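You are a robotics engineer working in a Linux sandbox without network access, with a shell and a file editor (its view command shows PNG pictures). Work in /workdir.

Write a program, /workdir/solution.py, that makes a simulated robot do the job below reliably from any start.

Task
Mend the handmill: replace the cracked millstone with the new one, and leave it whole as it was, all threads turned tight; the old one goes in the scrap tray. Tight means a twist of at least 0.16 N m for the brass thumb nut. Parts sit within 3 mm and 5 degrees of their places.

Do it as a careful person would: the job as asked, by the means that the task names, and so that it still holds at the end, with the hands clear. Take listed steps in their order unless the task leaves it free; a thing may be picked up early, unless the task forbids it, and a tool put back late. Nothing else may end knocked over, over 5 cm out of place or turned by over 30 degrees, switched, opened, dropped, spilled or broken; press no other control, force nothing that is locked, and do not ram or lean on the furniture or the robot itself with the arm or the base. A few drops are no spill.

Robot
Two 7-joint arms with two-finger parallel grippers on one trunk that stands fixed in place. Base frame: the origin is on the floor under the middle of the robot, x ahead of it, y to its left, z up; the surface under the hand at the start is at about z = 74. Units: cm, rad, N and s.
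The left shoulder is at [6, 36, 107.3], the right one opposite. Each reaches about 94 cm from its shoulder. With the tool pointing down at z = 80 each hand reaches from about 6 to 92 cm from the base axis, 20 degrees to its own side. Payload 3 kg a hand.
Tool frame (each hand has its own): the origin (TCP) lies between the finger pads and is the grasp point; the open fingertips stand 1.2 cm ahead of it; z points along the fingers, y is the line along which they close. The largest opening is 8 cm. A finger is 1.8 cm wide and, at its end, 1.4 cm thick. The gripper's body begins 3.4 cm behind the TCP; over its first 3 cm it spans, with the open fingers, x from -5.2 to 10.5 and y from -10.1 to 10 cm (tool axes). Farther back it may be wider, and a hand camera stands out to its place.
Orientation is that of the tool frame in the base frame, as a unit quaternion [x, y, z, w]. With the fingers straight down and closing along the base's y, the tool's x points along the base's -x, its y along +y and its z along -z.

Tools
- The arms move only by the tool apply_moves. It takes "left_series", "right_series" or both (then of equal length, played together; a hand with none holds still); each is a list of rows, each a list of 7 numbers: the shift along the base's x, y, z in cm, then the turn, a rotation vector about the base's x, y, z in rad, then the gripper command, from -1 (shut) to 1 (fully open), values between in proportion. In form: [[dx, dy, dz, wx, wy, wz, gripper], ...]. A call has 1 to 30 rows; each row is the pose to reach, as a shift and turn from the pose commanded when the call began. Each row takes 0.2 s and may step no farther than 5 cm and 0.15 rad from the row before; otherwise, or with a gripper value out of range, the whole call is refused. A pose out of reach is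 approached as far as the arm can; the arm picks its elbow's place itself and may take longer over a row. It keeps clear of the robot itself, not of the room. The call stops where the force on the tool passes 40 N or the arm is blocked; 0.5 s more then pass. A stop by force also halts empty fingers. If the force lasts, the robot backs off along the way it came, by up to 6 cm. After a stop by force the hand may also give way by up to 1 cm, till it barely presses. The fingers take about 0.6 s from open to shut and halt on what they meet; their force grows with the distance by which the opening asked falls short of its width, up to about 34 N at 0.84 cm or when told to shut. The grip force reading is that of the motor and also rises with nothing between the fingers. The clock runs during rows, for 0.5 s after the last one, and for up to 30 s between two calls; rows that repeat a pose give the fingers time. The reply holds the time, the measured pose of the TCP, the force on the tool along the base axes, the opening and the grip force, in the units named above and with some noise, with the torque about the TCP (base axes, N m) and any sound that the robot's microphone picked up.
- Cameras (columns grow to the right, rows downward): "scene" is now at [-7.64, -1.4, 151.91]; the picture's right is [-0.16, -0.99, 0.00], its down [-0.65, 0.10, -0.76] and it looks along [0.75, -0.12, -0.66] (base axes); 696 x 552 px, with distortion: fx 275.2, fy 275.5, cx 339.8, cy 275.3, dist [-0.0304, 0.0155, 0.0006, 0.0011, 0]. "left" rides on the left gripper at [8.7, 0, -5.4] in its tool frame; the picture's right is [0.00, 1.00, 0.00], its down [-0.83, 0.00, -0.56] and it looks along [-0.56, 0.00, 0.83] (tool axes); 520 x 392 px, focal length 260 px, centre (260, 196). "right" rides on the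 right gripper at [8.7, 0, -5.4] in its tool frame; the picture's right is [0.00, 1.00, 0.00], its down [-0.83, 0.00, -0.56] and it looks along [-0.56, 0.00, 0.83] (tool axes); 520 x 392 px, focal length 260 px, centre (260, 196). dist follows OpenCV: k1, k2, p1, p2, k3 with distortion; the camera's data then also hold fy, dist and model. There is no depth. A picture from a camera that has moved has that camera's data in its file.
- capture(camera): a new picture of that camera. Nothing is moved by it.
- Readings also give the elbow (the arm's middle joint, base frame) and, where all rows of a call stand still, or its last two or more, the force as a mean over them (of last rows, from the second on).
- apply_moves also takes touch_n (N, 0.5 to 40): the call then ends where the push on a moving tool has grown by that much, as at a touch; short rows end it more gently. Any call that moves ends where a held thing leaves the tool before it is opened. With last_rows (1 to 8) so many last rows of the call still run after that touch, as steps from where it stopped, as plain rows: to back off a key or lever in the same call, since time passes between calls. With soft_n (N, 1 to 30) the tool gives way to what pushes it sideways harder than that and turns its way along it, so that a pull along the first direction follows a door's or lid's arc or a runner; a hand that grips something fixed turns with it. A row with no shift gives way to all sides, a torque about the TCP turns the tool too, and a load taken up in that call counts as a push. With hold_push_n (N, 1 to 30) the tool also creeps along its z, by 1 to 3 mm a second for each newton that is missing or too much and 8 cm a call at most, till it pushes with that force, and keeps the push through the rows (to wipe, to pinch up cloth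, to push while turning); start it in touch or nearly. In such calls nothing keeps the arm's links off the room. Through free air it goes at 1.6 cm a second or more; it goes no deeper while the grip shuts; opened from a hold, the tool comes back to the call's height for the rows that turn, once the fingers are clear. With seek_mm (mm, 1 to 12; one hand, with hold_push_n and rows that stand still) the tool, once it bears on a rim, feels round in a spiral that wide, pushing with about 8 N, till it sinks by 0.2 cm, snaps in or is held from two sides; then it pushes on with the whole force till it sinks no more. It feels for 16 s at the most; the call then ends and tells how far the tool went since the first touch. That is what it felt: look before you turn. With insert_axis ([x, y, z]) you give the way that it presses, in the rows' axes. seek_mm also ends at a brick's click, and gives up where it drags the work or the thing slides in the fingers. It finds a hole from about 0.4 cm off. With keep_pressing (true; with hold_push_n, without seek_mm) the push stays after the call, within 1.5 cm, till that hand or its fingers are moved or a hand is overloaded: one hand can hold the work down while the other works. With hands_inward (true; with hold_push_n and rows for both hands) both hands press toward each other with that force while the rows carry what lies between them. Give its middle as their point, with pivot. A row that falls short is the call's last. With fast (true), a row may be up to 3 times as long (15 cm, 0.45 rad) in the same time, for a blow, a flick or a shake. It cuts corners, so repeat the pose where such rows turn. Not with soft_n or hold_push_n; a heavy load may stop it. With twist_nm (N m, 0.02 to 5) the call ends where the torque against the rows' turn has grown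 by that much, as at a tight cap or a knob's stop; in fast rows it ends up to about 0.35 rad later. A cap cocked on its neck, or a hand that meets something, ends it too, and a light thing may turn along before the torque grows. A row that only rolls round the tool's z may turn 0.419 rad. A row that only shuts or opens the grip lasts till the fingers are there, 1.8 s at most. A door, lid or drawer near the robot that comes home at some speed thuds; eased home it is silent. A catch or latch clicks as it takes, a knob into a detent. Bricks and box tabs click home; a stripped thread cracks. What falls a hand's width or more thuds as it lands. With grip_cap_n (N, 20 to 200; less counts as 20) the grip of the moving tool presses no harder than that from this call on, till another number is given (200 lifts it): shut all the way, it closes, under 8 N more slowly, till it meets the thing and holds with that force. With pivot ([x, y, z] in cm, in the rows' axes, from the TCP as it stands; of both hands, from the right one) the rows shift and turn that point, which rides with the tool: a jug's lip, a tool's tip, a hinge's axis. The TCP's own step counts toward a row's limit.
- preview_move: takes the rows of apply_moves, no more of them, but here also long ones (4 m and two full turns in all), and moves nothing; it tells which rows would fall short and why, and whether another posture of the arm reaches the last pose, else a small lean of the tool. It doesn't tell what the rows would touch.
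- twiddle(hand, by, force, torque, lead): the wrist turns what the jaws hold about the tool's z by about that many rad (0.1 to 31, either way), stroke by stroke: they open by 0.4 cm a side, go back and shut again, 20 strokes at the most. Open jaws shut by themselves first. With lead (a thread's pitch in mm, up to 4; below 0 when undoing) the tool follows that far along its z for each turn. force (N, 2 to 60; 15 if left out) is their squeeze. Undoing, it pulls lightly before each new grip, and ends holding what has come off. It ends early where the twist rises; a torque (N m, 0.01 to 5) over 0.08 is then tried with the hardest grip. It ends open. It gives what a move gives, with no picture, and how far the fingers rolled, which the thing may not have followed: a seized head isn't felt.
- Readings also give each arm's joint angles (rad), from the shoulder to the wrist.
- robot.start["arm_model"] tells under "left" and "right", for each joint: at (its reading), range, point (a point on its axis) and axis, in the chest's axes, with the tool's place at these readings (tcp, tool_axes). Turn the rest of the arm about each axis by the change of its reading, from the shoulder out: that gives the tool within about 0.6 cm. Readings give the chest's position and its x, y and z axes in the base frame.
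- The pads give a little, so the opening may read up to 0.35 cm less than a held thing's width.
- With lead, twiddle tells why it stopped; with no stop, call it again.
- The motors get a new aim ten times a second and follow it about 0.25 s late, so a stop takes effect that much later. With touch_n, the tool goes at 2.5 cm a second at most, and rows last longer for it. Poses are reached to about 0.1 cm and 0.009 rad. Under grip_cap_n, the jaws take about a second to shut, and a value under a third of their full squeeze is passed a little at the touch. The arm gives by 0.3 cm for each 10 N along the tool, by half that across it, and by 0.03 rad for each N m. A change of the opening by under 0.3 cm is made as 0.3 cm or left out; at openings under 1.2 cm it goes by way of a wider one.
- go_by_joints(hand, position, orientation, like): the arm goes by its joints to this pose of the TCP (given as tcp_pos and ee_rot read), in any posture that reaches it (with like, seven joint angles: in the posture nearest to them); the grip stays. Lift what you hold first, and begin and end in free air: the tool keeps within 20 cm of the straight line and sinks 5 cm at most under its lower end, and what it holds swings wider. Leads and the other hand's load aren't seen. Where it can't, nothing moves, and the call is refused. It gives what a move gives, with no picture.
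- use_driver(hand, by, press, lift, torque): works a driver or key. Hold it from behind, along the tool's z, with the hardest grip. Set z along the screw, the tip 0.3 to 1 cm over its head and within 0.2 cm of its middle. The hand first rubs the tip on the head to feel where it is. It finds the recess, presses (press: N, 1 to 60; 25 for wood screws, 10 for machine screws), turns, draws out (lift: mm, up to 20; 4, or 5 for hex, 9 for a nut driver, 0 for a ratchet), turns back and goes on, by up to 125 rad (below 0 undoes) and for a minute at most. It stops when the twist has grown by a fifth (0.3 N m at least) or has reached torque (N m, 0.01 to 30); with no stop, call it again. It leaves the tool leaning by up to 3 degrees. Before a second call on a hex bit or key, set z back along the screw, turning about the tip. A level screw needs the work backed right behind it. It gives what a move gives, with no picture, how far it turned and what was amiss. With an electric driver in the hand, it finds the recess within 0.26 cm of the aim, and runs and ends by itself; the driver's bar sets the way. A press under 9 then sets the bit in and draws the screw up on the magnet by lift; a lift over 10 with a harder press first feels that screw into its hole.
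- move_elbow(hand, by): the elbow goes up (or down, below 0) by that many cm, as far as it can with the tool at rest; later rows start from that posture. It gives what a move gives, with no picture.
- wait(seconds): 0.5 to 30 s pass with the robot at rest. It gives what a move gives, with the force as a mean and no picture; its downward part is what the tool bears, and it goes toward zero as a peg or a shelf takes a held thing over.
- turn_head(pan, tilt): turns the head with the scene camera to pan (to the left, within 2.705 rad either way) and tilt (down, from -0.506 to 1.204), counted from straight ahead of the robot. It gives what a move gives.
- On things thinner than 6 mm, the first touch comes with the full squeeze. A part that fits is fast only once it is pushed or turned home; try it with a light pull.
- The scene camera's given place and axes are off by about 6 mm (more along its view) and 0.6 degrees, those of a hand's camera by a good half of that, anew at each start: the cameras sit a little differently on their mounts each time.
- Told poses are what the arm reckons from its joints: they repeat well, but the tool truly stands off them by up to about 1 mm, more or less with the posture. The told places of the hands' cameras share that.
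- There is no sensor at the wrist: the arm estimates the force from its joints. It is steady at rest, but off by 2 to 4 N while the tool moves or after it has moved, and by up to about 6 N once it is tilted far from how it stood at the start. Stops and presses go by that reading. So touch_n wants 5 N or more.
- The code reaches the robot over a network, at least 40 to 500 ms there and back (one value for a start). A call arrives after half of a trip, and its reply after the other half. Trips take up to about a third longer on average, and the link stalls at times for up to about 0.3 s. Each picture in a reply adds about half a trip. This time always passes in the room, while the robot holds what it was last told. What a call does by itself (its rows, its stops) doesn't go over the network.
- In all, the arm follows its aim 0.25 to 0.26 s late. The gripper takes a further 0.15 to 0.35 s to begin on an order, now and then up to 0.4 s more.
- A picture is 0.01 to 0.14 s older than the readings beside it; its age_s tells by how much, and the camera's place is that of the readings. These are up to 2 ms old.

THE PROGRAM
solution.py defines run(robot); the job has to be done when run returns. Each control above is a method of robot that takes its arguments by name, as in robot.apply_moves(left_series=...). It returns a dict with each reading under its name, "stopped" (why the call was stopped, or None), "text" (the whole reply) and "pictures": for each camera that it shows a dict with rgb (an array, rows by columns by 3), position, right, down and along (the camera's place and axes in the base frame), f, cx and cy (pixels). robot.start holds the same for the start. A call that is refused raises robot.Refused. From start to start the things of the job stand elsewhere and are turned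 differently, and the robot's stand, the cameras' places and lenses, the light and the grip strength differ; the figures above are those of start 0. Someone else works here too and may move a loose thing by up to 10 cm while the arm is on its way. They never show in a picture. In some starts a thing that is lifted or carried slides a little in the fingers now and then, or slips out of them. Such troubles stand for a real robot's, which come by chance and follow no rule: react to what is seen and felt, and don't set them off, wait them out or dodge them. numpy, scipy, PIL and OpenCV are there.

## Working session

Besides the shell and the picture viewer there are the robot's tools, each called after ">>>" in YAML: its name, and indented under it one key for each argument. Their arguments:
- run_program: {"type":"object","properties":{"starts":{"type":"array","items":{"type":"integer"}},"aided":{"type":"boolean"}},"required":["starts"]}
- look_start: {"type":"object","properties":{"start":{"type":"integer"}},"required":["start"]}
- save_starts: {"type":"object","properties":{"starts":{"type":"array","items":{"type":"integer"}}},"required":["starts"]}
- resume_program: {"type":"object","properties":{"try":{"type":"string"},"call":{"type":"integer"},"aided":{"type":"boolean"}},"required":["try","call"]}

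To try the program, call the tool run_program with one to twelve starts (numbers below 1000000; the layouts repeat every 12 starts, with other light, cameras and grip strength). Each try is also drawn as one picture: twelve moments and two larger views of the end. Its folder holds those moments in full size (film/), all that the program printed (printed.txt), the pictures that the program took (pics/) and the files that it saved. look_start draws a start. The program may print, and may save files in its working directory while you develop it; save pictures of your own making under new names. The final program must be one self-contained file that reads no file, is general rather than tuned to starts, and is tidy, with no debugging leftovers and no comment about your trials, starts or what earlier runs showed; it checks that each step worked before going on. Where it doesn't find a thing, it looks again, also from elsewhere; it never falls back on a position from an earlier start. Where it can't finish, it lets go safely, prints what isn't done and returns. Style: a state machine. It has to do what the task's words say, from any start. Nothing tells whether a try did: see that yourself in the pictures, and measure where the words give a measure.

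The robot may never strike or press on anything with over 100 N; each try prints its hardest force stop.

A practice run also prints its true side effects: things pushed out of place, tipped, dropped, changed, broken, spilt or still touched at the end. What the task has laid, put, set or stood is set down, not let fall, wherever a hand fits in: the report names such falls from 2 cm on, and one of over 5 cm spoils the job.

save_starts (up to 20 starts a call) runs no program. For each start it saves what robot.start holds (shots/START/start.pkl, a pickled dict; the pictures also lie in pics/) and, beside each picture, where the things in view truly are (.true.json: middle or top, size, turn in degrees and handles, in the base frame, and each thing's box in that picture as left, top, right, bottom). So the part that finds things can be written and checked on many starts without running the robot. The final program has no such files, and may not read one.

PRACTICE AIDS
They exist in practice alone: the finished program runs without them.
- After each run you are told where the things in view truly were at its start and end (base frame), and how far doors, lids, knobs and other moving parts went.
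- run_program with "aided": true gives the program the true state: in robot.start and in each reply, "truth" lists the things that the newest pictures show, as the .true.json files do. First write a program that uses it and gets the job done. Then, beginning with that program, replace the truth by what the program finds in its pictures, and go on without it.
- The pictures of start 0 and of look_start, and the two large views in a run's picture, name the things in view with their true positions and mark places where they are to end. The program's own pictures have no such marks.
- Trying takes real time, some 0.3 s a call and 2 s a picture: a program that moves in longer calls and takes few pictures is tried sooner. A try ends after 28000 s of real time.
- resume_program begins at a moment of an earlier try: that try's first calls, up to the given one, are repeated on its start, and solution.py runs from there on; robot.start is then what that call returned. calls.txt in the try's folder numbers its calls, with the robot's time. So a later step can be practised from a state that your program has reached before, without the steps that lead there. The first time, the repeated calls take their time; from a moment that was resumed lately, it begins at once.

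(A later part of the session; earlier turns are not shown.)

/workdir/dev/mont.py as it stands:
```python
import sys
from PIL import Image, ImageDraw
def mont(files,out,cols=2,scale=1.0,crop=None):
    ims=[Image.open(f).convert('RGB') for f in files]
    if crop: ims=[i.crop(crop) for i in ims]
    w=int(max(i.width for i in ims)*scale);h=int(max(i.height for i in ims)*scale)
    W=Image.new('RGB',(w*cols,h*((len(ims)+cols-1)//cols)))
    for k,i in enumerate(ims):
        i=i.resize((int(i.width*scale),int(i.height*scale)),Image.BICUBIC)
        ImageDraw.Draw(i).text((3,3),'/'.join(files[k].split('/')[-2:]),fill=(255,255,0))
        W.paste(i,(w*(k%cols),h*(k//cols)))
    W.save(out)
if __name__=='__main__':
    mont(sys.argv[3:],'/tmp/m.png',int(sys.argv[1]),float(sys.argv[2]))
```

>>> resume_program:
  try: "005_start3"
  call: 53
  aided: true

```text
start 3: the program ran to its end; ended at 475 s after 92 calls; force stops 0; side effects: none; picture: runs/006_start3/film.png
truly, at the start (base frame, cm): new millstone middle [73.1, 25.9, 76.2], turned -154.0 degrees; wooden handmill crank middle [73.0, -3.0, 84.9], turned -90.0 degrees; tin handmill hopper middle [73.0, 0.0, 85.8], turned -90.0 degrees; brass thumb nut middle [73.0, 0.0, 89.7], turned -90.0 degrees; cracked millstone middle [73.0, 0.0, 81.2], turned -90.0 degrees; scrap top [78.0, -21.7, 74.4], turned -87.0 degrees; scrap tray middle [78.0, -21.7, 75.3], turned -87.0 degrees
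truly, at the end (base frame, cm): new millstone middle [73.1, 25.9, 76.2], turned -154.0 degrees; wooden handmill crank middle [57.0, -6.9, 77.7], turned -90.0 degrees; tin handmill hopper middle [57.9, -32.1, 77.0], turned -90.0 degrees; brass thumb nut middle [58.0, -22.0, 74.8], turned -100.0 degrees; cracked millstone middle [73.0, 0.0, 81.2], turned -90.0 degrees; scrap top [78.0, -21.7, 74.4], turned -87.0 degrees; scrap tray middle [78.0, -21.7, 75.3], turned -87.0 degrees; handmill leaflet middle [107.1, 9.8, 87.3], turned -102.0 degrees
[-0.1, -0.5, 1.0] T [0.07, 0.0, 0.04] w 2.0 36.6 stopped in row 13 (right hand): the force on the tool changed by as much as was asked; the commanded pose now lies on the row's line, as far along as the tool got
    {'name': 'wooden handmill crank', 'centre': [57.0, -6.9, 77.7], 'size': [12.5, 6.6, 7.5], 'yaw': -90.0, 'tilt': 0, 'foot_top_z': [74.0, 81.5]}
PROBE -7 [ 6.599e+01 -3.000e-02  8.282e+01] False
PROBE -6 [6.694e+01 1.000e-02 8.278e+01] False
STOP stopped in row 14 (right hand): the force on the tool changed by as much as was asked; the commanded pose now lies on the row's line, as far along as the tool got
PROBE -5 [6.806e+01 3.000e-02 8.546e+01] True
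STOP stopped in row 14 (right hand): the force on the tool changed by as much as was asked; the commanded pose now lies on the row's line, as far along as the tool got
PROBE -4 [6.911e+01 4.000e-02 8.550e+01] True
STOP stopped in row 12 (right hand): the force on the tool changed by as much as was asked; the commanded pose now lies on the row's line, as far along as the tool got
PROBE -3 [7.001e+01 5.000e-02 8.553e+01] True
PROBE -2.5 [ 7.050e+01 -1.000e-02  8.283e+01] False
STOP stopped in row 10 (right hand): the force on the tool changed by as much as was asked; the commanded pose now lies on the row's line, as far along as the tool got
PROBE -2 [7.097e+01 3.000e-02 8.638e+01] True
STOP stopped in row 9 (right hand): the force on the tool changed by as much as was asked; the commanded pose now lies on the row's line, as far along as the tool got
PROBE -1.5 [ 7.157e+01 -3.000e-02  8.660e+01] True
STOP stopped in row 9 (right hand): the force on the tool changed by as much as was asked; the commanded pose now lies on the row's line, as far along as the tool got
PROBE 0 [7.305e+01 6.000e-02 8.661e+01] True
STOP stopped in row 9 (right hand): the force on the tool changed by as much as was asked; the commanded pose now lies on the row's line, as far along as the tool got
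PROBE 1.5 [7.459e+01 4.000e-02 8.659e+01] True
STOP stopped in row 11 (right hand): the force on the tool changed by as much as was asked; the commanded pose now lies on the row's line, as far along as the tool got
PROBE 2 [75.2  -0.   85.92] True
PROBE 2.5 [7.544e+01 2.000e-02 8.283e+01] False
PROBE 3 [ 7.606e+01 -1.000e-02  8.280e+01] False
PROBE 4 [7.704e+01 3.000e-02 8.286e+01] False
PROBE 5 [7.803e+01 2.000e-02 8.284e+01] False
PROBE 6 [78.44 -0.15 86.3 ] False
PROBE 7 [78.48 -0.23 88.65] False
PROBE 8 [78.59 -0.42 88.73] False
```

```bash
cd /workdir; D=$(ls -d runs/* | tail -1); echo $D; grep -v STOP $D/printed.txt | cut -c1-160; python3 dev/mont.py 2 1.3 $D/{c3,c4,c5,hand0}.png
```

```text
runs/006_start3
grip t 298.2 [72.99, -7.97, 87.36] rv [-0.008  0.     0.   ] F [-0.4, -0.9, 0.8] T [0.14, 0.07, -0.04] w 2.0 37.8 None
    {'name': 'wooden handmill crank', 'centre': [73.0, -3.0, 85.0], 'size': [12.5, 6.6, 7.5], 'yaw': -90.0, 'tilt': 0, 'foot_top_z': [81.2, 88.7]}
lift t 301.7 [72.98, -8.05, 99.05] rv [ 0.    -0.002  0.   ] F [-0.6, -1.0, -0.6] T [0.12, -0.08, -0.04] w 2.0 37.3 None
    {'name': 'wooden handmill crank', 'centre': [73.0, -3.0, 96.7], 'size': [12.5, 6.6, 7.5], 'yaw': -90.0, 'tilt': 0, 'foot_top_z': [92.9, 100.4]}
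touch t 309.0 [57.03, -11.94, 80.18] rv [0.002 0.002 0.   ] F [-0.1, -0.5, 1.0] T [0.07, 0.0, 0.04] w 2.0 36.6 stopped in row 13 (right hand): the force on the 
    {'name': 'wooden handmill crank', 'centre': [57.0, -6.9, 77.7], 'size': [12.5, 6.6, 7.5], 'yaw': -90.0, 'tilt': 0, 'foot_top_z': [74.0, 81.5]}
PROBE -7 [ 6.599e+01 -3.000e-02  8.282e+01] False
PROBE -6 [6.694e+01 1.000e-02 8.278e+01] False
PROBE -5 [6.806e+01 3.000e-02 8.546e+01] True
PROBE -4 [6.911e+01 4.000e-02 8.550e+01] True
PROBE -3 [7.001e+01 5.000e-02 8.553e+01] True
PROBE -2.5 [ 7.050e+01 -1.000e-02  8.283e+01] False
PROBE -2 [7.097e+01 3.000e-02 8.638e+01] True
PROBE -1.5 [ 7.157e+01 -3.000e-02  8.660e+01] True
PROBE 0 [7.305e+01 6.000e-02 8.661e+01] True
PROBE 1.5 [7.459e+01 4.000e-02 8.659e+01] True
PROBE 2 [75.2  -0.   85.92] True
PROBE 2.5 [7.544e+01 2.000e-02 8.283e+01] False
PROBE 3 [ 7.606e+01 -1.000e-02  8.280e+01] False
PROBE 4 [7.704e+01 3.000e-02 8.286e+01] False
PROBE 5 [7.803e+01 2.000e-02 8.284e+01] False
PROBE 6 [78.44 -0.15 86.3 ] False
PROBE 7 [78.48 -0.23 88.65] False
PROBE 8 [78.59 -0.42 88.73] False
```

View /tmp/m.png

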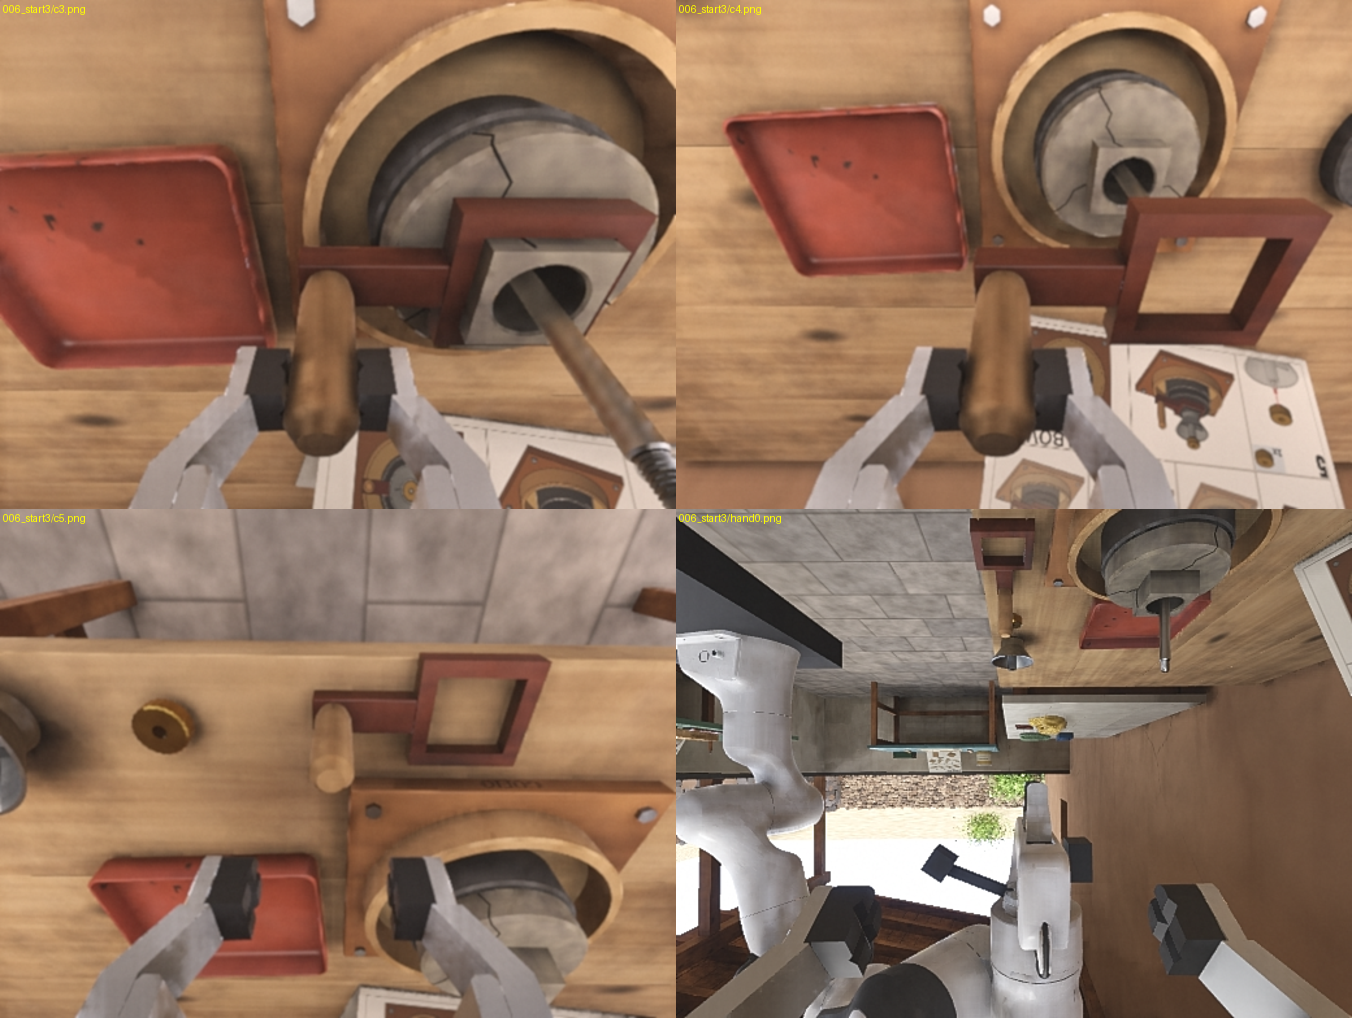

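```bash
cd /workdir && cat > dev/lib1.py <<'EOF'
import numpy as np, cv2, pickle, time
from scipy.spatial.transform import Rotation as Rot
DOWN = Rot.from_quat([0,1,0,0])
def attitude(yaw=0., lean=0.):
    return Rot.from_rotvec([0,0,yaw])*Rot.from_rotvec([0,lean,0])*DOWN
def wrap(a,p=2*np.pi): return (a+p/2)%p-p/2
LOG=[]
class Link:
    def __init__(s, robot):
        s.r=robot; s.last=dict(robot.start); s.n=0; s.T={}; s.note(robot.start)
    def note(s,o):
        for t in o.get('truth') or []: s.T[t['name']]=t
    def call(s, name, **k):
        o=getattr(s.r,name)(**k); s.n+=1
        s.last.update(o); s.note(o)
        extra=[l for l in o['text'].split('\n') if not l.startswith(('left','right','chest','head','t:','taken'))]
        if extra: print('   #',s.n,name,[e[:150] for e in extra])
        LOG.append((s.n,name,k,{a:b for a,b in o.items() if a!='pictures'}))
        return o
class Arm:
    def __init__(s,link,h):
        s.l=link; s.h=h; s.side=1 if h=='left' else -1; s.g=1. if s.width>7.5 or link.last[h+'_gripper_force']<5 else -1.; s.shoulder=np.array([6,36*s.side,107.3]); s.resync()
    def read(s,k): return s.l.last[s.h+'_'+k]
    @property
    def pos(s): return np.array(s.read('tcp_pos'))
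    @property
    def rot(s): return Rot.from_quat(s.read('ee_rot'))
    @property
    def width(s): return s.read('grip_width')
    @property
    def force(s): return np.array(s.read('contact_force'))
    def heading(s,p): return np.arctan2(p[1]-s.shoulder[1],p[0]-s.shoulder[0])
    def resync(s):
        s.p=s.pos; s.R=s.rot
        y=s.R.apply([0,1,0]); a=np.arctan2(-y[0],y[1]); est=s.heading(s.p)+s.side*s.read('joint angles')[6]
        s.yaw=est+wrap(a-est); z=Rot.from_rotvec([0,0,-s.yaw]).apply(s.R.apply([0,0,1])); s.lean=np.arctan2(-z[0],-z[2])
    def margin(s,p,yaw,lean):
        z=attitude(yaw,lean).apply([0,0,1]); d=np.array(p)-20.7*z-s.shoulder; a=d@z
        return 71.9-np.hypot(a,np.linalg.norm(d-a*z)-8.8)
    def rows(s,rows,**k):
        return s.l.call('apply_moves',**{s.h+'_series':[[float(x) for x in r] for r in rows]},**k)
    def go(s,p=None,yaw=None,lean=None,w=None,step=4.5,fine=False,**k):
        if w is not None: s.g=w/4-1
        p=s.p if p is None else np.array(p,float); yaw=s.yaw if yaw is None else yaw; lean=s.lean if lean is None else lean
        p0,y0,l0=s.p,s.yaw,s.lean
        roll=np.linalg.norm(p-p0)<1e-6 and abs(lean)+abs(l0)<1e-6
        n=int(max(1,np.ceil(np.linalg.norm(p-p0)/step),np.ceil(np.hypot(yaw-y0,lean-l0)/(0.4 if roll else 0.125))))
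        m=30 if abs(yaw-y0)<3 else (7 if roll else 22)
        for i in range(0,n,m):
            rows=[]
            for j in range(i,min(n,i+m)):
                t=(j+1)/n; q=p0+(p-p0)*t; y=y0+(yaw-y0)*t; l=l0+(lean-l0)*t; R=attitude(y,l)
                rows.append([*(q-s.p),*(R*s.R.inv()).as_rotvec(),s.g])
            o=s.rows(rows,**k); s.p,s.yaw,s.lean,s.R=q,y,l,R
            if o['stopped']:
                if 'as much as was asked' in o['stopped'] and abs(yaw-y0)+abs(lean-l0)<1e-6:
                    u=(p-p0)/np.linalg.norm(p-p0); s.p=p0+u*((s.pos-p0)@u)
                else: s.resync()
                return o
        e=p-s.pos
        if np.linalg.norm(e)>0.5: print('   SHORT',s.h,e.round(2),s.read('joint angles')); s.resync()
        elif fine:
            for i in range(3):
                e=p-s.pos
                if np.linalg.norm(e)<0.06: break
                s.rows([[*e,0,0,0,s.g]])
            print('   fine',i,(p-s.pos).round(2),(s.rot*s.R.inv()).as_rotvec().round(3))
        return o
    def to_z(s,z,**k): return s.go([s.p[0],s.p[1],z],**k)
    def grip(s,w,**k):
        s.g=w/4-1; return s.rows([[0,0,0,0,0,0,s.g]],**k)
    def snap(s,name):
        o=s.l.call('capture',camera=s.h); p=o['pictures'][s.h]
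        pickle.dump({'pic':p,'hand':s.h,'truth':o.get('truth'),'read':{k:v for k,v in s.l.last.items() if k not in('pictures','arm_model')}},open('%03d_%s.pkl'%(s.l.n,name),'wb'))
        return p
    def show(s,tag='',n=None):
        t=s.l.T.get(n,{})
        print(s.l.n,tag,'t',s.l.last['t'],s.pos,'yaw %.2f'%s.yaw,'F',s.force,'T',s.read('ft_torque'),'w',s.width,s.read('gripper_force'),'|',t.get('centre'),t.get('yaw'),t.get('tilt'))
NUT,HOP,CRK,OLD,NEW='brass thumb nut','tin handmill hopper','wooden handmill crank','cracked millstone','new millstone'
EOF
cat > dev/aided1.py <<'EOF'
def P(xy,z): return np.array([xy[0],xy[1],z])
def U(a): return np.array([np.cos(a),np.sin(a),0])
LEAN=0.6
def run(robot):
    try: main(robot)
    finally: pickle.dump(LOG,open('log.pkl','wb'))
def main(robot):
    l=Link(robot); L=Arm(l,'left'); R=Arm(l,'right'); T=l.T
    def home(a): a.to_z(max(a.p[2],100)) if a.margin(P(a.p,100),a.yaw,a.lean)>0.3 else 0; a.go([52,32*a.side,113],0,0,w=8)
    for a in (L,R): home(a); a.snap('survey')
    c=P(T[NUT]['centre'],0)
    M=L if c[1]>2 else R
    for a in ((R,L) if M is L else (L,R)):
        hd=a.heading(c)
        for dy,lean,z in [(np.pi-0.3,0.6,99),(np.pi/2,0,97),(0,0,96)][::-1]:
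            yaw=hd-a.side*dy; p=P(c,z)-U(hd)*(4 if lean else 0)
            while a.margin(p,yaw,lean)<1.5: p-=U(hd)*0.5
            a.go(p,yaw,lean); a.snap('cal')
        if a is not M: home(a)
    obst=[(T[NEW]['centre'],6),(T['scrap']['top'],12),(c,15)]
    def spot(a,r):
        best=None
        for x in np.arange(c[0]-14,85,1.):
            for y in np.arange(-55,55,1.):
                if abs(y-c[1])>55 or a.margin([x,y,78],0,0)<4: continue
                cl=min(np.hypot(x-o[0],y-o[1])-rr for o,rr in obst)-r
                sc=min(cl,7)*5-np.hypot(x-c[0],y-c[1])
                if best is None or sc>best[0]: best=(sc,np.array([x,y,0]))
        obst.append((best[1],r)); return best[1]
    class Lost(Exception): pass
    def chk(a,n,tag):
        a.snap(tag); a.show(tag,n)
        if a.width<0.8:
            l.call('wait',seconds=2); a.to_z(100); a.snap('lost'); a.show('LOST',n); home(a); a.snap('lost'); a.show('LOST',n); raise Lost
    def put(a,p,z,n,w,yaw=None):
        a.go(P(p,a.p[2]),yaw); chk(a,n,'carried'); a.to_z(z+1); chk(a,n,'low'); a.to_z(z-1,step=0.2,touch_n=6); a.grip(w); a.to_z(z+6); a.snap('parked'); a.show('parked',n); a.to_z(96)
    def lower(a,n,z0,z1):
        a.to_z(z0,fine=True); chk(a,n,'over')
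        o=a.to_z(z1-0.5,step=0.3,touch_n=8); a.snap('in'); a.show('in',n)
    try:
        a=M; hd=a.heading(c); lo,hi=sorted([hd+a.side*1.75,hd-a.side*3.35])
        a.go(P(c,94),(lo+hi)/2,0,w=4.6); a.go(yaw=lo); a.to_z(90.1,fine=True); z=90.1
        for i in range(12):
            a.grip(0); a.show('grip',NUT)
            n=13; dz=0.125*(hi-lo)/2/np.pi
            try: a.rows([[0,0,dz*(j+1)/n,0,0,(hi-lo)*(j+1)/n,-1] for j in range(n)]); a.p=a.p+[0,0,dz]; a.yaw=hi; a.R=attitude(hi)
            except robot.Refused as e:
                print('REF',e); a.go(yaw=hi); a.to_z(z+dz)
            z+=dz; a.show('turned',NUT)
            if i>=5:
                o=a.to_z(z+0.5,step=0.125,touch_n=6); a.show('pull',NUT)
                if not o['stopped']: break
                a.to_z(z)
            a.grip(4.2); a.go(yaw=lo)
        a.to_z(93); chk(a,NUT,'lifted'); s1=spot(a,2); put(a,s1,75.25,NUT,5,a.heading(s1))
        a.go(P(c,94),0,w=3.5); a.snap('hopper'); a.to_z(88.2,fine=True); a.grip(0); chk(a,HOP,'grip'); a.to_z(97,step=1.5); chk(a,HOP,'lifted')
        s2=spot(a,4.5); put(a,s2,79.4,HOP,3.5)
        hp=c+[0,-8,0]
        a=max((L,R),key=lambda a:a.margin(P(hp,98),0,0)+(1.5 if a is M else 0)); K=a
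        if a is not M: home(M)
        a.go(P(hp,94),0,w=4); a.snap('crank'); a.to_z(87.4,fine=True); a.grip(0); chk(a,CRK,'grip'); a.to_z(97.5,step=1.5); chk(a,CRK,'lifted')
        s3=spot(a,7); put(a,s3+[0,-5,0],80.2,CRK,4)
        if a is not R: home(a)
        a=R; a.go(P(c,97)-[5,0,0],np.pi,LEAN,w=7); a.snap('old'); a.go(P(c,93)-[0.6,0,0]); a.go(P(c,90)-[0.6,0,0]);a.snap('old')
        a.to_z(82.9,touch_n=8); a.show('at',OLD); a.grip(0); chk(a,OLD,'grip'); a.to_z(95.5,step=1); chk(a,OLD,'lifted')
        put(a,P(T['scrap']['top'],0)-[0.6,0,0],78.3,OLD,7); home(a)
        a=L; a.snap('survey'); s=T[NEW]; hd=a.heading(s['centre'])
        ys=[y for y in np.radians(s['yaw'])+np.arange(-6,6)*np.pi/2 if -3.5<y-hd<1.9]
        y=max(ys,key=lambda y:a.margin(P(s['centre'],78),y,LEAN))
        a.go(P(s['centre'],96)+3*U(y),y,LEAN,w=7.5); a.snap('new'); a.to_z(85); a.snap('new'); a.show('new',NEW); s=T[NEW]; y+=wrap(np.radians(s['yaw'])-y,np.pi/2)
        a.go(P(s['centre'],82)+0.6*U(y),y); a.snap('new'); a.to_z(77.9,touch_n=8); a.grip(0); chk(a,NEW,'grip'); a.to_z(95.5); chk(a,NEW,'lifted')
        a.go(P(c,95.5)-[0.6,0,0],-np.pi); chk(a,NEW,'carried'); a.go(a.p+P(c-T[NEW]['centre'],0))
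        lower(a,NEW,94.6,82.9); a.grip(7); a.to_z(93); a.go(P(c,97)-[5,0,0]); a.snap('fitted'); a.show('fitted',NEW)
        if K is not a: home(a)
        a=K; a.go(P(s3,96),0,0,w=5); a.snap('find'); t=T[CRK]; y=np.radians(t['yaw']); g=P(t['centre'],0)+5.05*U(y); y=wrap(y+np.pi/2)
        a.go(P(g,85),y); a.snap('find'); a.show('find',CRK); a.to_z(80.2,fine=True); a.grip(0); chk(a,CRK,'grip'); a.to_z(97.5); chk(a,CRK,'lifted'); a.go(P(hp,97.5),0); chk(a,CRK,'carried')
        a.go(yaw=a.yaw+wrap(np.radians(T[NEW]['yaw']-T[CRK]['yaw']),np.pi/2)); a.snap('carried'); a.go(a.p+P(c+[0,-3,0]-T[CRK]['centre'],0))
        lower(a,CRK,90.2,87.4); a.grip(4); a.to_z(95); a.snap('fitted'); a.show('fitted',CRK)
        if M is not a: home(a)
        a=M; a.go(P(s2,96),0,0,w=4); a.snap('find'); t=T[HOP]; y=wrap(np.radians(t['yaw'])+np.pi/2,np.pi)
        a.go(P(t['centre'],84),y); a.snap('find'); a.show('find',HOP); a.to_z(79.4,fine=True); a.grip(0); chk(a,HOP,'grip'); a.to_z(97); chk(a,HOP,'lifted'); a.go(P(c,97),0); chk(a,HOP,'carried')
        lower(a,HOP,96,88.2); a.grip(3.5); a.to_z(95); a.snap('fitted'); a.show('fitted',HOP)
        a.go(P(s1,95),0,0,w=5); a.snap('find'); t=T[NUT]
        a.go(P(t['centre'],80)); a.snap('find'); a.show('find',NUT); a.to_z(75.35,fine=True); a.grip(0); chk(a,NUT,'grip'); a.to_z(93); chk(a,NUT,'lifted'); a.go(P(c,93),0); a.go(yaw=hi); chk(a,NUT,'carried')
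        a.to_z(92,fine=True); a.to_z(90,step=0.1,touch_n=6); chk(a,NUT,'in')
        for i in range(12):
            n=13
            o=a.rows([[0,0,0,0,0,-(hi-lo)*(j+1)/n,-1] for j in range(n)],hold_push_n=5,twist_nm=0.35); a.resync(); a.snap('screw') if i<2 else 0; a.show('screw',NUT)
            if o['stopped']: break
            a.grip(4.2); a.go(P(c,a.p[2]),lean=0); a.go(yaw=hi); a.grip(0)
        l.call('twiddle',hand=a.h,by=3,force=30,torque=0.3,lead=1.25); a.resync(); a.show('twiddled',NUT)
        a.grip(5); a.to_z(95); a.snap('end'); home(a)
    except Lost: pass
EOF
cat dev/lib1.py dev/aided1.py > solution.py
```

```text
(no output)
```

>>> run_program:
  starts: [3,7]
  aided: true

```text
start 3: the program ran to its end; ended at 168 s after 98 calls; force stops 0; side effects: pw hopper on the floor; picture: runs/007_start3/film.png
truly, at the start (base frame, cm): new millstone middle [73.1, 25.9, 76.2], turned -154.0 degrees; wooden handmill crank middle [73.0, -3.0, 84.9], turned -90.0 degrees; tin handmill hopper middle [73.0, 0.0, 85.8], turned -90.0 degrees; brass thumb nut middle [73.0, 0.0, 89.7], turned -90.0 degrees; cracked millstone middle [73.0, 0.0, 81.2], turned -90.0 degrees; scrap top [78.0, -21.7, 74.4], turned -87.0 degrees; scrap tray middle [78.0, -21.7, 75.3], turned -87.0 degrees
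truly, at the end (base frame, cm): new millstone middle [73.1, 25.9, 76.2], turned -154.0 degrees; wooden handmill crank middle [73.0, -3.0, 84.9], turned -90.0 degrees; tin handmill hopper middle [88.9, -5.8, 3.0], turned 124.0 degrees; brass thumb nut middle [59.1, 18.0, 74.8], turned -88.0 degrees; cracked millstone middle [73.0, 0.0, 81.2], turned -90.0 degrees; scrap top [78.0, -21.7, 74.4], turned -87.0 degrees
15 36.8 | [73.0, 0.0, 90.3] -137.0 0
61 turned t 116.6 [7.298e+01 1.000e-02 9.085e+01] yaw 3.84 F [-0.5 -0.2  0.5] T [0.08, -0.01, 0.07] w 3.12 37.1 | [73.0, 0.0, 90.4] 155.0 0
   # 62 apply_moves ["stopped in row 4 (right hand): the force on the tool changed by as much as was asked; the commanded pose now lies on the row's line, as far along as t"]
62 pull t 118.2 [7.298e+01 1.000e-02 9.085e+01] yaw 3.84 F [-0.6 -0.4 -0.3] T [0.07, -0.02, 0.07] w 3.12 37.5 | [73.0, 0.0, 90.4] 155.0 0
67 grip t 126.3 [7.300e+01 4.000e-02 9.084e+01] yaw -1.26 F [-2.7 -1.1  1.6] T [-0.06, -0.1, -0.04] w 3.1 36.9 | [73.0, 0.0, 90.4] 155.0 0
68 turned t 129.7 [7.301e+01 4.000e-02 9.088e+01] yaw 3.84 F [-0.7  0.9  0.5] T [-0.15, -0.04, -0.03] w 3.1 36.9 | [73.0, 0.0, 90.5] 87.0 0
69 pull t 131.2 [ 7.299e+01 -1.000e-02  9.141e+01] yaw 3.84 F [-0.5  0.8 -0.5] T [0.02, -0.09, -0.04] w 3.1 36.6 | [73.0, 0.0, 91.0] 87.0 0
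71 lifted t 132.1 [7.301e+01 2.000e-02 9.299e+01] yaw 3.84 F [ 0.  -0.5  0.2] T [0.05, 0.04, 0.05] w 3.1 36.6 | [73.0, 0.0, 92.6] 87.0 0
74 carried t 139.1 [59.   18.05 93.03] yaw 0.79 F [0.5 0.1 0. ] T [-0.06, -0.04, 0.06] w 3.1 37.2 | [59.1, 18.0, 92.6] -87.0 0
76 low t 141.2 [58.97 18.04 76.28] yaw 0.79 F [-0.5  0.1 -1.1] T [0.04, 0.14, -0.01] w 3.1 36.7 | [59.0, 18.0, 75.9] -88.0 0
   # 77 apply_moves ["stopped in row 8 (right hand): the force on the tool changed by as much as was asked; the commanded pose now lies on the row's line, as far along as t"]
80 parked t 146.3 [58.97 18.05 81.17] yaw 0.79 F [-0.8  0.8 -0.4] T [-0.01, -0.05, 0.05] w 5.0 0.1 | [59.1, 18.0, 74.8] -88.0 0
   fine 2 [-0.02 -0.02 -0.05] [-0.002 -0.002  0.   ]
88 grip t 155.2 [7.294e+01 1.000e-02 8.823e+01] yaw 0.00 F [-0.9  0.5  1.2] T [0.07, -0.15, -0.02] w 1.77 36.8 | [73.0, 0.0, 85.8] -90.0 0
90 lifted t 157.5 [ 7.295e+01 -6.000e-02  9.704e+01] yaw 0.00 F [-0.4  0.9 -0.9] T [-0.05, 0.01, -0.06] w 1.8 37.2 | [73.0, -0.1, 94.6] -90.0 0
   # 91 apply_moves ['heard: thud', 'stopped in row 9 (right hand): the held thing left the tool; the commanded pose is now the measured one']
92 carried t 160.5 [ 58.92 -36.    97.01] yaw 0.00 F [-0.3  0.6  0.7] T [-0.02, 0.0, -0.06] w 0.0 28.5 | [56.8, -4.9, 78.4] 139.0 125
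   # 93 wait ['heard: thud']
95 LOST t 164.5 [ 58.95 -36.02  99.95] yaw 0.00 F [-0.4 -0.9  1.4] T [0.14, 0.04, -0.02] w 0.0 28.8 | [88.9, -5.8, 3.0] 124.0 63
98 LOST t 167.3 [ 51.99 -32.09 112.98] yaw 0.00 F [ 0.6 -0.5  0.6] T [0.06, 0.11, 0.07] w 7.97 0.1 | [88.9, -5.8, 3.0] 124.0 63

start 7: the program ran to its end; ended at 481 s after 318 calls; force stops 0; side effects: none; picture: runs/007_start7/film.png
truly, at the start (base frame, cm): new millstone middle [71.6, 25.9, 76.2], turned -49.0 degrees; wooden handmill crank middle [78.0, 2.0, 84.9], turned -90.0 degrees; tin handmill hopper middle [78.0, 5.0, 85.8], turned -90.0 degrees; brass thumb nut middle [78.0, 5.0, 89.7], turned -90.0 degrees; cracked millstone middle [78.0, 5.0, 81.2], turned -90.0 degrees; scrap top [73.5, -24.5, 74.4], turned -64.0 degrees; scrap tray middle [73.5, -24.5, 75.3], turned -64.0 degrees
truly, at the end (base frame, cm): new millstone middle [78.0, 5.0, 81.2], turned -90.0 degrees; wooden handmill crank middle [77.9, 2.0, 84.9], turned -90.0 degrees; tin handmill hopper middle [77.9, 5.0, 85.8], turned 150.0 degrees; brass thumb nut middle [78.0, 5.0, 89.8], turned -170.0 degrees; cracked millstone middle [73.5, -24.5, 76.6], turned -90.0 degrees; scrap top [73.5, -24.5, 74.4], turned -64.0 degrees; scrap tray middle [73.5, -24.5, 75.3], turned -64.0 degrees
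.002  0.    -0.002]
227 grip t 296.7 [81.86 37.14 75.3 ] yaw 0.00 F [-1.  -1.9  2.3] T [0.25, 0.04, -0.05] w 3.13 36.0 | [81.9, 37.1, 74.9] 12.0 1
229 lifted t 298.2 [81.84 37.11 92.9 ] yaw 0.00 F [-1.8 -0.8  1. ] T [0.22, -0.19, -0.04] w 3.13 35.6 | [81.9, 37.1, 92.5] 12.0 1
232 carried t 301.9 [77.97  4.95 92.96] yaw 1.34 F [ 0.4 -2.   1. ] T [0.2, 0.07, -0.13] w 3.13 36.4 | [78.0, 5.0, 92.5] 88.0 1
   fine 2 [0.05 0.   0.02] [ 0.     0.003 -0.001]
   # 237 apply_moves ["stopped in row 12 (left hand): the force on the tool changed by as much as was asked; the commanded pose now lies on the row's line, as far along as t"]
238 in t 308.0 [77.96  4.92 90.95] yaw 1.34 F [-1.4 -2.3  2.8] T [0.08, -0.29, 0.08] w 3.13 36.0 | [78.0, 5.0, 90.5] 88.0 0
240 screw t 312.2 [78.03  4.94 90.84] yaw -3.76 F [ 2.4 -2.3  3.4] T [0.22, 0.0, -0.03] w 3.13 35.5 | [78.0, 5.0, 90.4] 156.0 0
247 screw t 324.8 [77.96  5.01 90.53] yaw -3.75 F [-2.2 -1.1  2.9] T [0.23, -0.12, 0.05] w 3.09 35.8 | [78.0, 5.0, 90.3] -136.0 0
253 screw t 336.3 [77.97  5.02 90.22] yaw -3.76 F [-1.2 -1.2  5.2] T [0.31, 0.09, -0.02] w 3.2 36.3 | [78.0, 5.0, 90.2] -69.0 0
259 screw t 348.8 [77.98  5.   89.91] yaw -3.76 F [-2.4 -2.1  4.3] T [0.29, -0.11, -0.08] w 3.2 36.5 | [78.0, 5.0, 90.1] -1.0 0
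265 screw t 361.4 [77.95  5.02 89.66] yaw -3.76 F [-5.2 -1.   4.1] T [0.25, -0.11, -0.07] w 3.2 36.1 | [78.0, 5.0, 90.0] 66.0 0
271 screw t 372.9 [77.97  5.02 89.44] yaw -3.75 F [-8.   0.6  5.3] T [0.19, -0.23, 0.0] w 3.2 36.4 | [78.0, 5.0, 89.9] 134.0 0
277 screw t 386.0 [78.01  4.95 89.14] yaw -3.76 F [-7.  -0.6  5.1] T [0.33, -0.06, -0.04] w 3.2 36.2 | [78.0, 5.0, 89.8] -159.0 0
283 screw t 398.4 [78.09  5.   88.62] yaw -3.76 F [-4.6 -3.2  3.6] T [0.16, -0.23, -0.03] w 1.73 35.1 | [78.0, 5.0, 89.8] -170.0 0
289 screw t 411.7 [78.04  5.03 88.23] yaw -3.75 F [-1.5 -1.2  4.2] T [0.04, -0.22, -0.13] w 1.73 36.3 | [78.0, 5.0, 89.8] -170.0 0
295 screw t 425.3 [77.97  4.99 88.  ] yaw -3.76 F [-1.8 -3.   4.6] T [0.24, -0.08, -0.07] w 1.77 36.3 | [78.0, 5.0, 89.8] -170.0 0
301 screw t 436.5 [78.04  4.99 87.82] yaw -3.76 F [-0.4 -1.9  4.9] T [-0.03, -0.11, -0.12] w 1.77 35.7 | [78.0, 5.0, 89.8] -170.0 0
307 screw t 448.2 [77.99  4.95 87.6 ] yaw -3.76 F [-2.4 -0.1  3.1] T [-0.08, 0.02, -0.05] w 1.77 36.1 | [78.0, 5.0, 89.8] -170.0 0
   # 313 twiddle ['fingers rolled: 3.002', 'strokes: 2']
313 twiddled t 468.7 [77.93  4.94 87.45] yaw -1.65 F [ 0.1 -1.5 -0.3] T [0.14, -0.04, -0.15] w 2.89 0.2 | [78.0, 5.0, 89.8] -170.0 0
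```

```bash
cd /workdir; D=$(ls -d runs/* | tail -2|head -1); echo $D; cut -c1-190 $D/printed.txt | grep -v "as much as was asked" | sed 's/  */ /g'
```

```text
runs/007_start3
 fine 2 [ 0. -0.05 0. ] [-0.002 -0.003 -0. ]
28 grip t 47.1 [7.299e+01 4.000e-02 9.009e+01] yaw -1.26 F [-0.5 0.7 1. ] T [-0.03, -0.06, 0.01] w 3.1 37.1 | [73.0, 0.0, 89.7] -90.0 0
29 turned t 50.4 [7.301e+01 1.000e-02 9.020e+01] yaw 3.84 F [-0.4 -0.6 0.7] T [0.04, 0.06, -0.06] w 3.12 37.0 | [73.0, 0.0, 89.8] -159.0 0
33 grip t 57.7 [7.299e+01 2.000e-02 9.016e+01] yaw -1.26 F [0.1 0.5 0.4] T [-0.1, 0.04, -0.1] w 3.12 36.8 | [73.0, 0.0, 89.8] -159.0 0
34 turned t 61.0 [7.298e+01 2.000e-02 9.025e+01] yaw 3.84 F [0. 0. 1.7] T [0.08, 0.0, 0.05] w 3.12 37.2 | [73.0, 0.0, 89.9] 133.0 0
38 grip t 68.3 [7.299e+01 1.000e-02 9.029e+01] yaw -1.26 F [-1.5 -2.5 2.1] T [0.06, 0.07, -0.05] w 3.12 36.6 | [73.0, 0.0, 89.9] 133.0 0
39 turned t 71.7 [ 7.297e+01 -2.000e-02 9.040e+01] yaw 3.84 F [-0.3 -2.6 0.7] T [-0.08, -0.11, -0.04] w 3.12 37.0 | [73.0, 0.0, 90.0] 66.0 0
43 grip t 78.9 [7.297e+01 4.000e-02 9.039e+01] yaw -1.26 F [ 0.3 -0.5 0.3] T [0.13, 0.1, 0.02] w 3.1 37.0 | [73.0, 0.0, 90.0] 66.0 0
44 turned t 82.3 [7.302e+01 4.000e-02 9.047e+01] yaw 3.84 F [-1.3 -0.8 0.5] T [0.15, -0.13, -0.09] w 3.1 36.7 | [73.0, 0.0, 90.1] -2.0 0
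48 grip t 89.9 [7.298e+01 2.000e-02 9.043e+01] yaw -1.26 F [-1.6 -1.2 0.7] T [0.03, 0.03, -0.03] w 3.12 36.9 | [73.0, 0.0, 90.1] -2.0 0
49 turned t 93.2 [7.299e+01 1.000e-02 9.053e+01] yaw 3.84 F [-0.4 -0.7 0.8] T [0.08, -0.01, -0.18] w 3.12 36.5 | [73.0, 0.0, 90.2] -70.0 0
53 grip t 100.3 [7.301e+01 4.000e-02 9.056e+01] yaw -1.26 F [-0.5 1.2 0.8] T [-0.1, 0.04, -0.01] w 3.12 36.8 | [73.0, 0.0, 90.2] -70.0 0
54 turned t 103.7 [72.99 0. 90.66] yaw 3.84 F [0. 1.6 1.1] T [-0.12, 0.07, 0.13] w 3.12 37.3 | [73.0, 0.0, 90.3] -137.0 0
55 pull t 105.2 [72.99 0. 90.66] yaw 3.84 F [-0.7 0.1 0. ] T [-0.08, 0.09, 0.13] w 3.12 37.4 | [73.0, 0.0, 90.3] -137.0 0
60 grip t 113.2 [7.299e+01 2.000e-02 9.075e+01] yaw -1.26 F [-0.6 -0.5 1.1] T [0.04, 0.0, -0.03] w 3.15 36.8 | [73.0, 0.0, 90.3] -137.0 0
61 turned t 116.6 [7.298e+01 1.000e-02 9.085e+01] yaw 3.84 F [-0.5 -0.2 0.5] T [0.08, -0.01, 0.07] w 3.12 37.1 | [73.0, 0.0, 90.4] 155.0 0
62 pull t 118.2 [7.298e+01 1.000e-02 9.085e+01] yaw 3.84 F [-0.6 -0.4 -0.3] T [0.07, -0.02, 0.07] w 3.12 37.5 | [73.0, 0.0, 90.4] 155.0 0
67 grip t 126.3 [7.300e+01 4.000e-02 9.084e+01] yaw -1.26 F [-2.7 -1.1 1.6] T [-0.06, -0.1, -0.04] w 3.1 36.9 | [73.0, 0.0, 90.4] 155.0 0
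68 turned t 129.7 [7.301e+01 4.000e-02 9.088e+01] yaw 3.84 F [-0.7 0.9 0.5] T [-0.15, -0.04, -0.03] w 3.1 36.9 | [73.0, 0.0, 90.5] 87.0 0
69 pull t 131.2 [ 7.299e+01 -1.000e-02 9.141e+01] yaw 3.84 F [-0.5 0.8 -0.5] T [0.02, -0.09, -0.04] w 3.1 36.6 | [73.0, 0.0, 91.0] 87.0 0
71 lifted t 132.1 [7.301e+01 2.000e-02 9.299e+01] yaw 3.84 F [ 0. -0.5 0.2] T [0.05, 0.04, 0.05] w 3.1 36.6 | [73.0, 0.0, 92.6] 87.0 0
74 carried t 139.1 [59. 18.05 93.03] yaw 0.79 F [0.5 0.1 0. ] T [-0.06, -0.04, 0.06] w 3.1 37.2 | [59.1, 18.0, 92.6] -87.0 0
76 low t 141.2 [58.97 18.04 76.28] yaw 0.79 F [-0.5 0.1 -1.1] T [0.04, 0.14, -0.01] w 3.1 36.7 | [59.0, 18.0, 75.9] -88.0 0
80 parked t 146.3 [58.97 18.05 81.17] yaw 0.79 F [-0.8 0.8 -0.4] T [-0.01, -0.05, 0.05] w 5.0 0.1 | [59.1, 18.0, 74.8] -88.0 0
 fine 2 [-0.02 -0.02 -0.05] [-0.002 -0.002 0. ]
88 grip t 155.2 [7.294e+01 1.000e-02 8.823e+01] yaw 0.00 F [-0.9 0.5 1.2] T [0.07, -0.15, -0.02] w 1.77 36.8 | [73.0, 0.0, 85.8] -90.0 0
90 lifted t 157.5 [ 7.295e+01 -6.000e-02 9.704e+01] yaw 0.00 F [-0.4 0.9 -0.9] T [-0.05, 0.01, -0.06] w 1.8 37.2 | [73.0, -0.1, 94.6] -90.0 0
 # 91 apply_moves ['heard: thud', 'stopped in row 9 (right hand): the held thing left the tool; the commanded pose is now the measured one']
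92 carried t 160.5 [ 58.92 -36. 97.01] yaw 0.00 F [-0.3 0.6 0.7] T [-0.02, 0.0, -0.06] w 0.0 28.5 | [56.8, -4.9, 78.4] 139.0 125
 # 93 wait ['heard: thud']
95 LOST t 164.5 [ 58.95 -36.02 99.95] yaw 0.00 F [-0.4 -0.9 1.4] T [0.14, 0.04, -0.02] w 0.0 28.8 | [88.9, -5.8, 3.0] 124.0 63
98 LOST t 167.3 [ 51.99 -32.09 112.98] yaw 0.00 F [ 0.6 -0.5 0.6] T [0.06, 0.11, 0.07] w 7.97 0.1 | [88.9, -5.8, 3.0] 124.0 63
```

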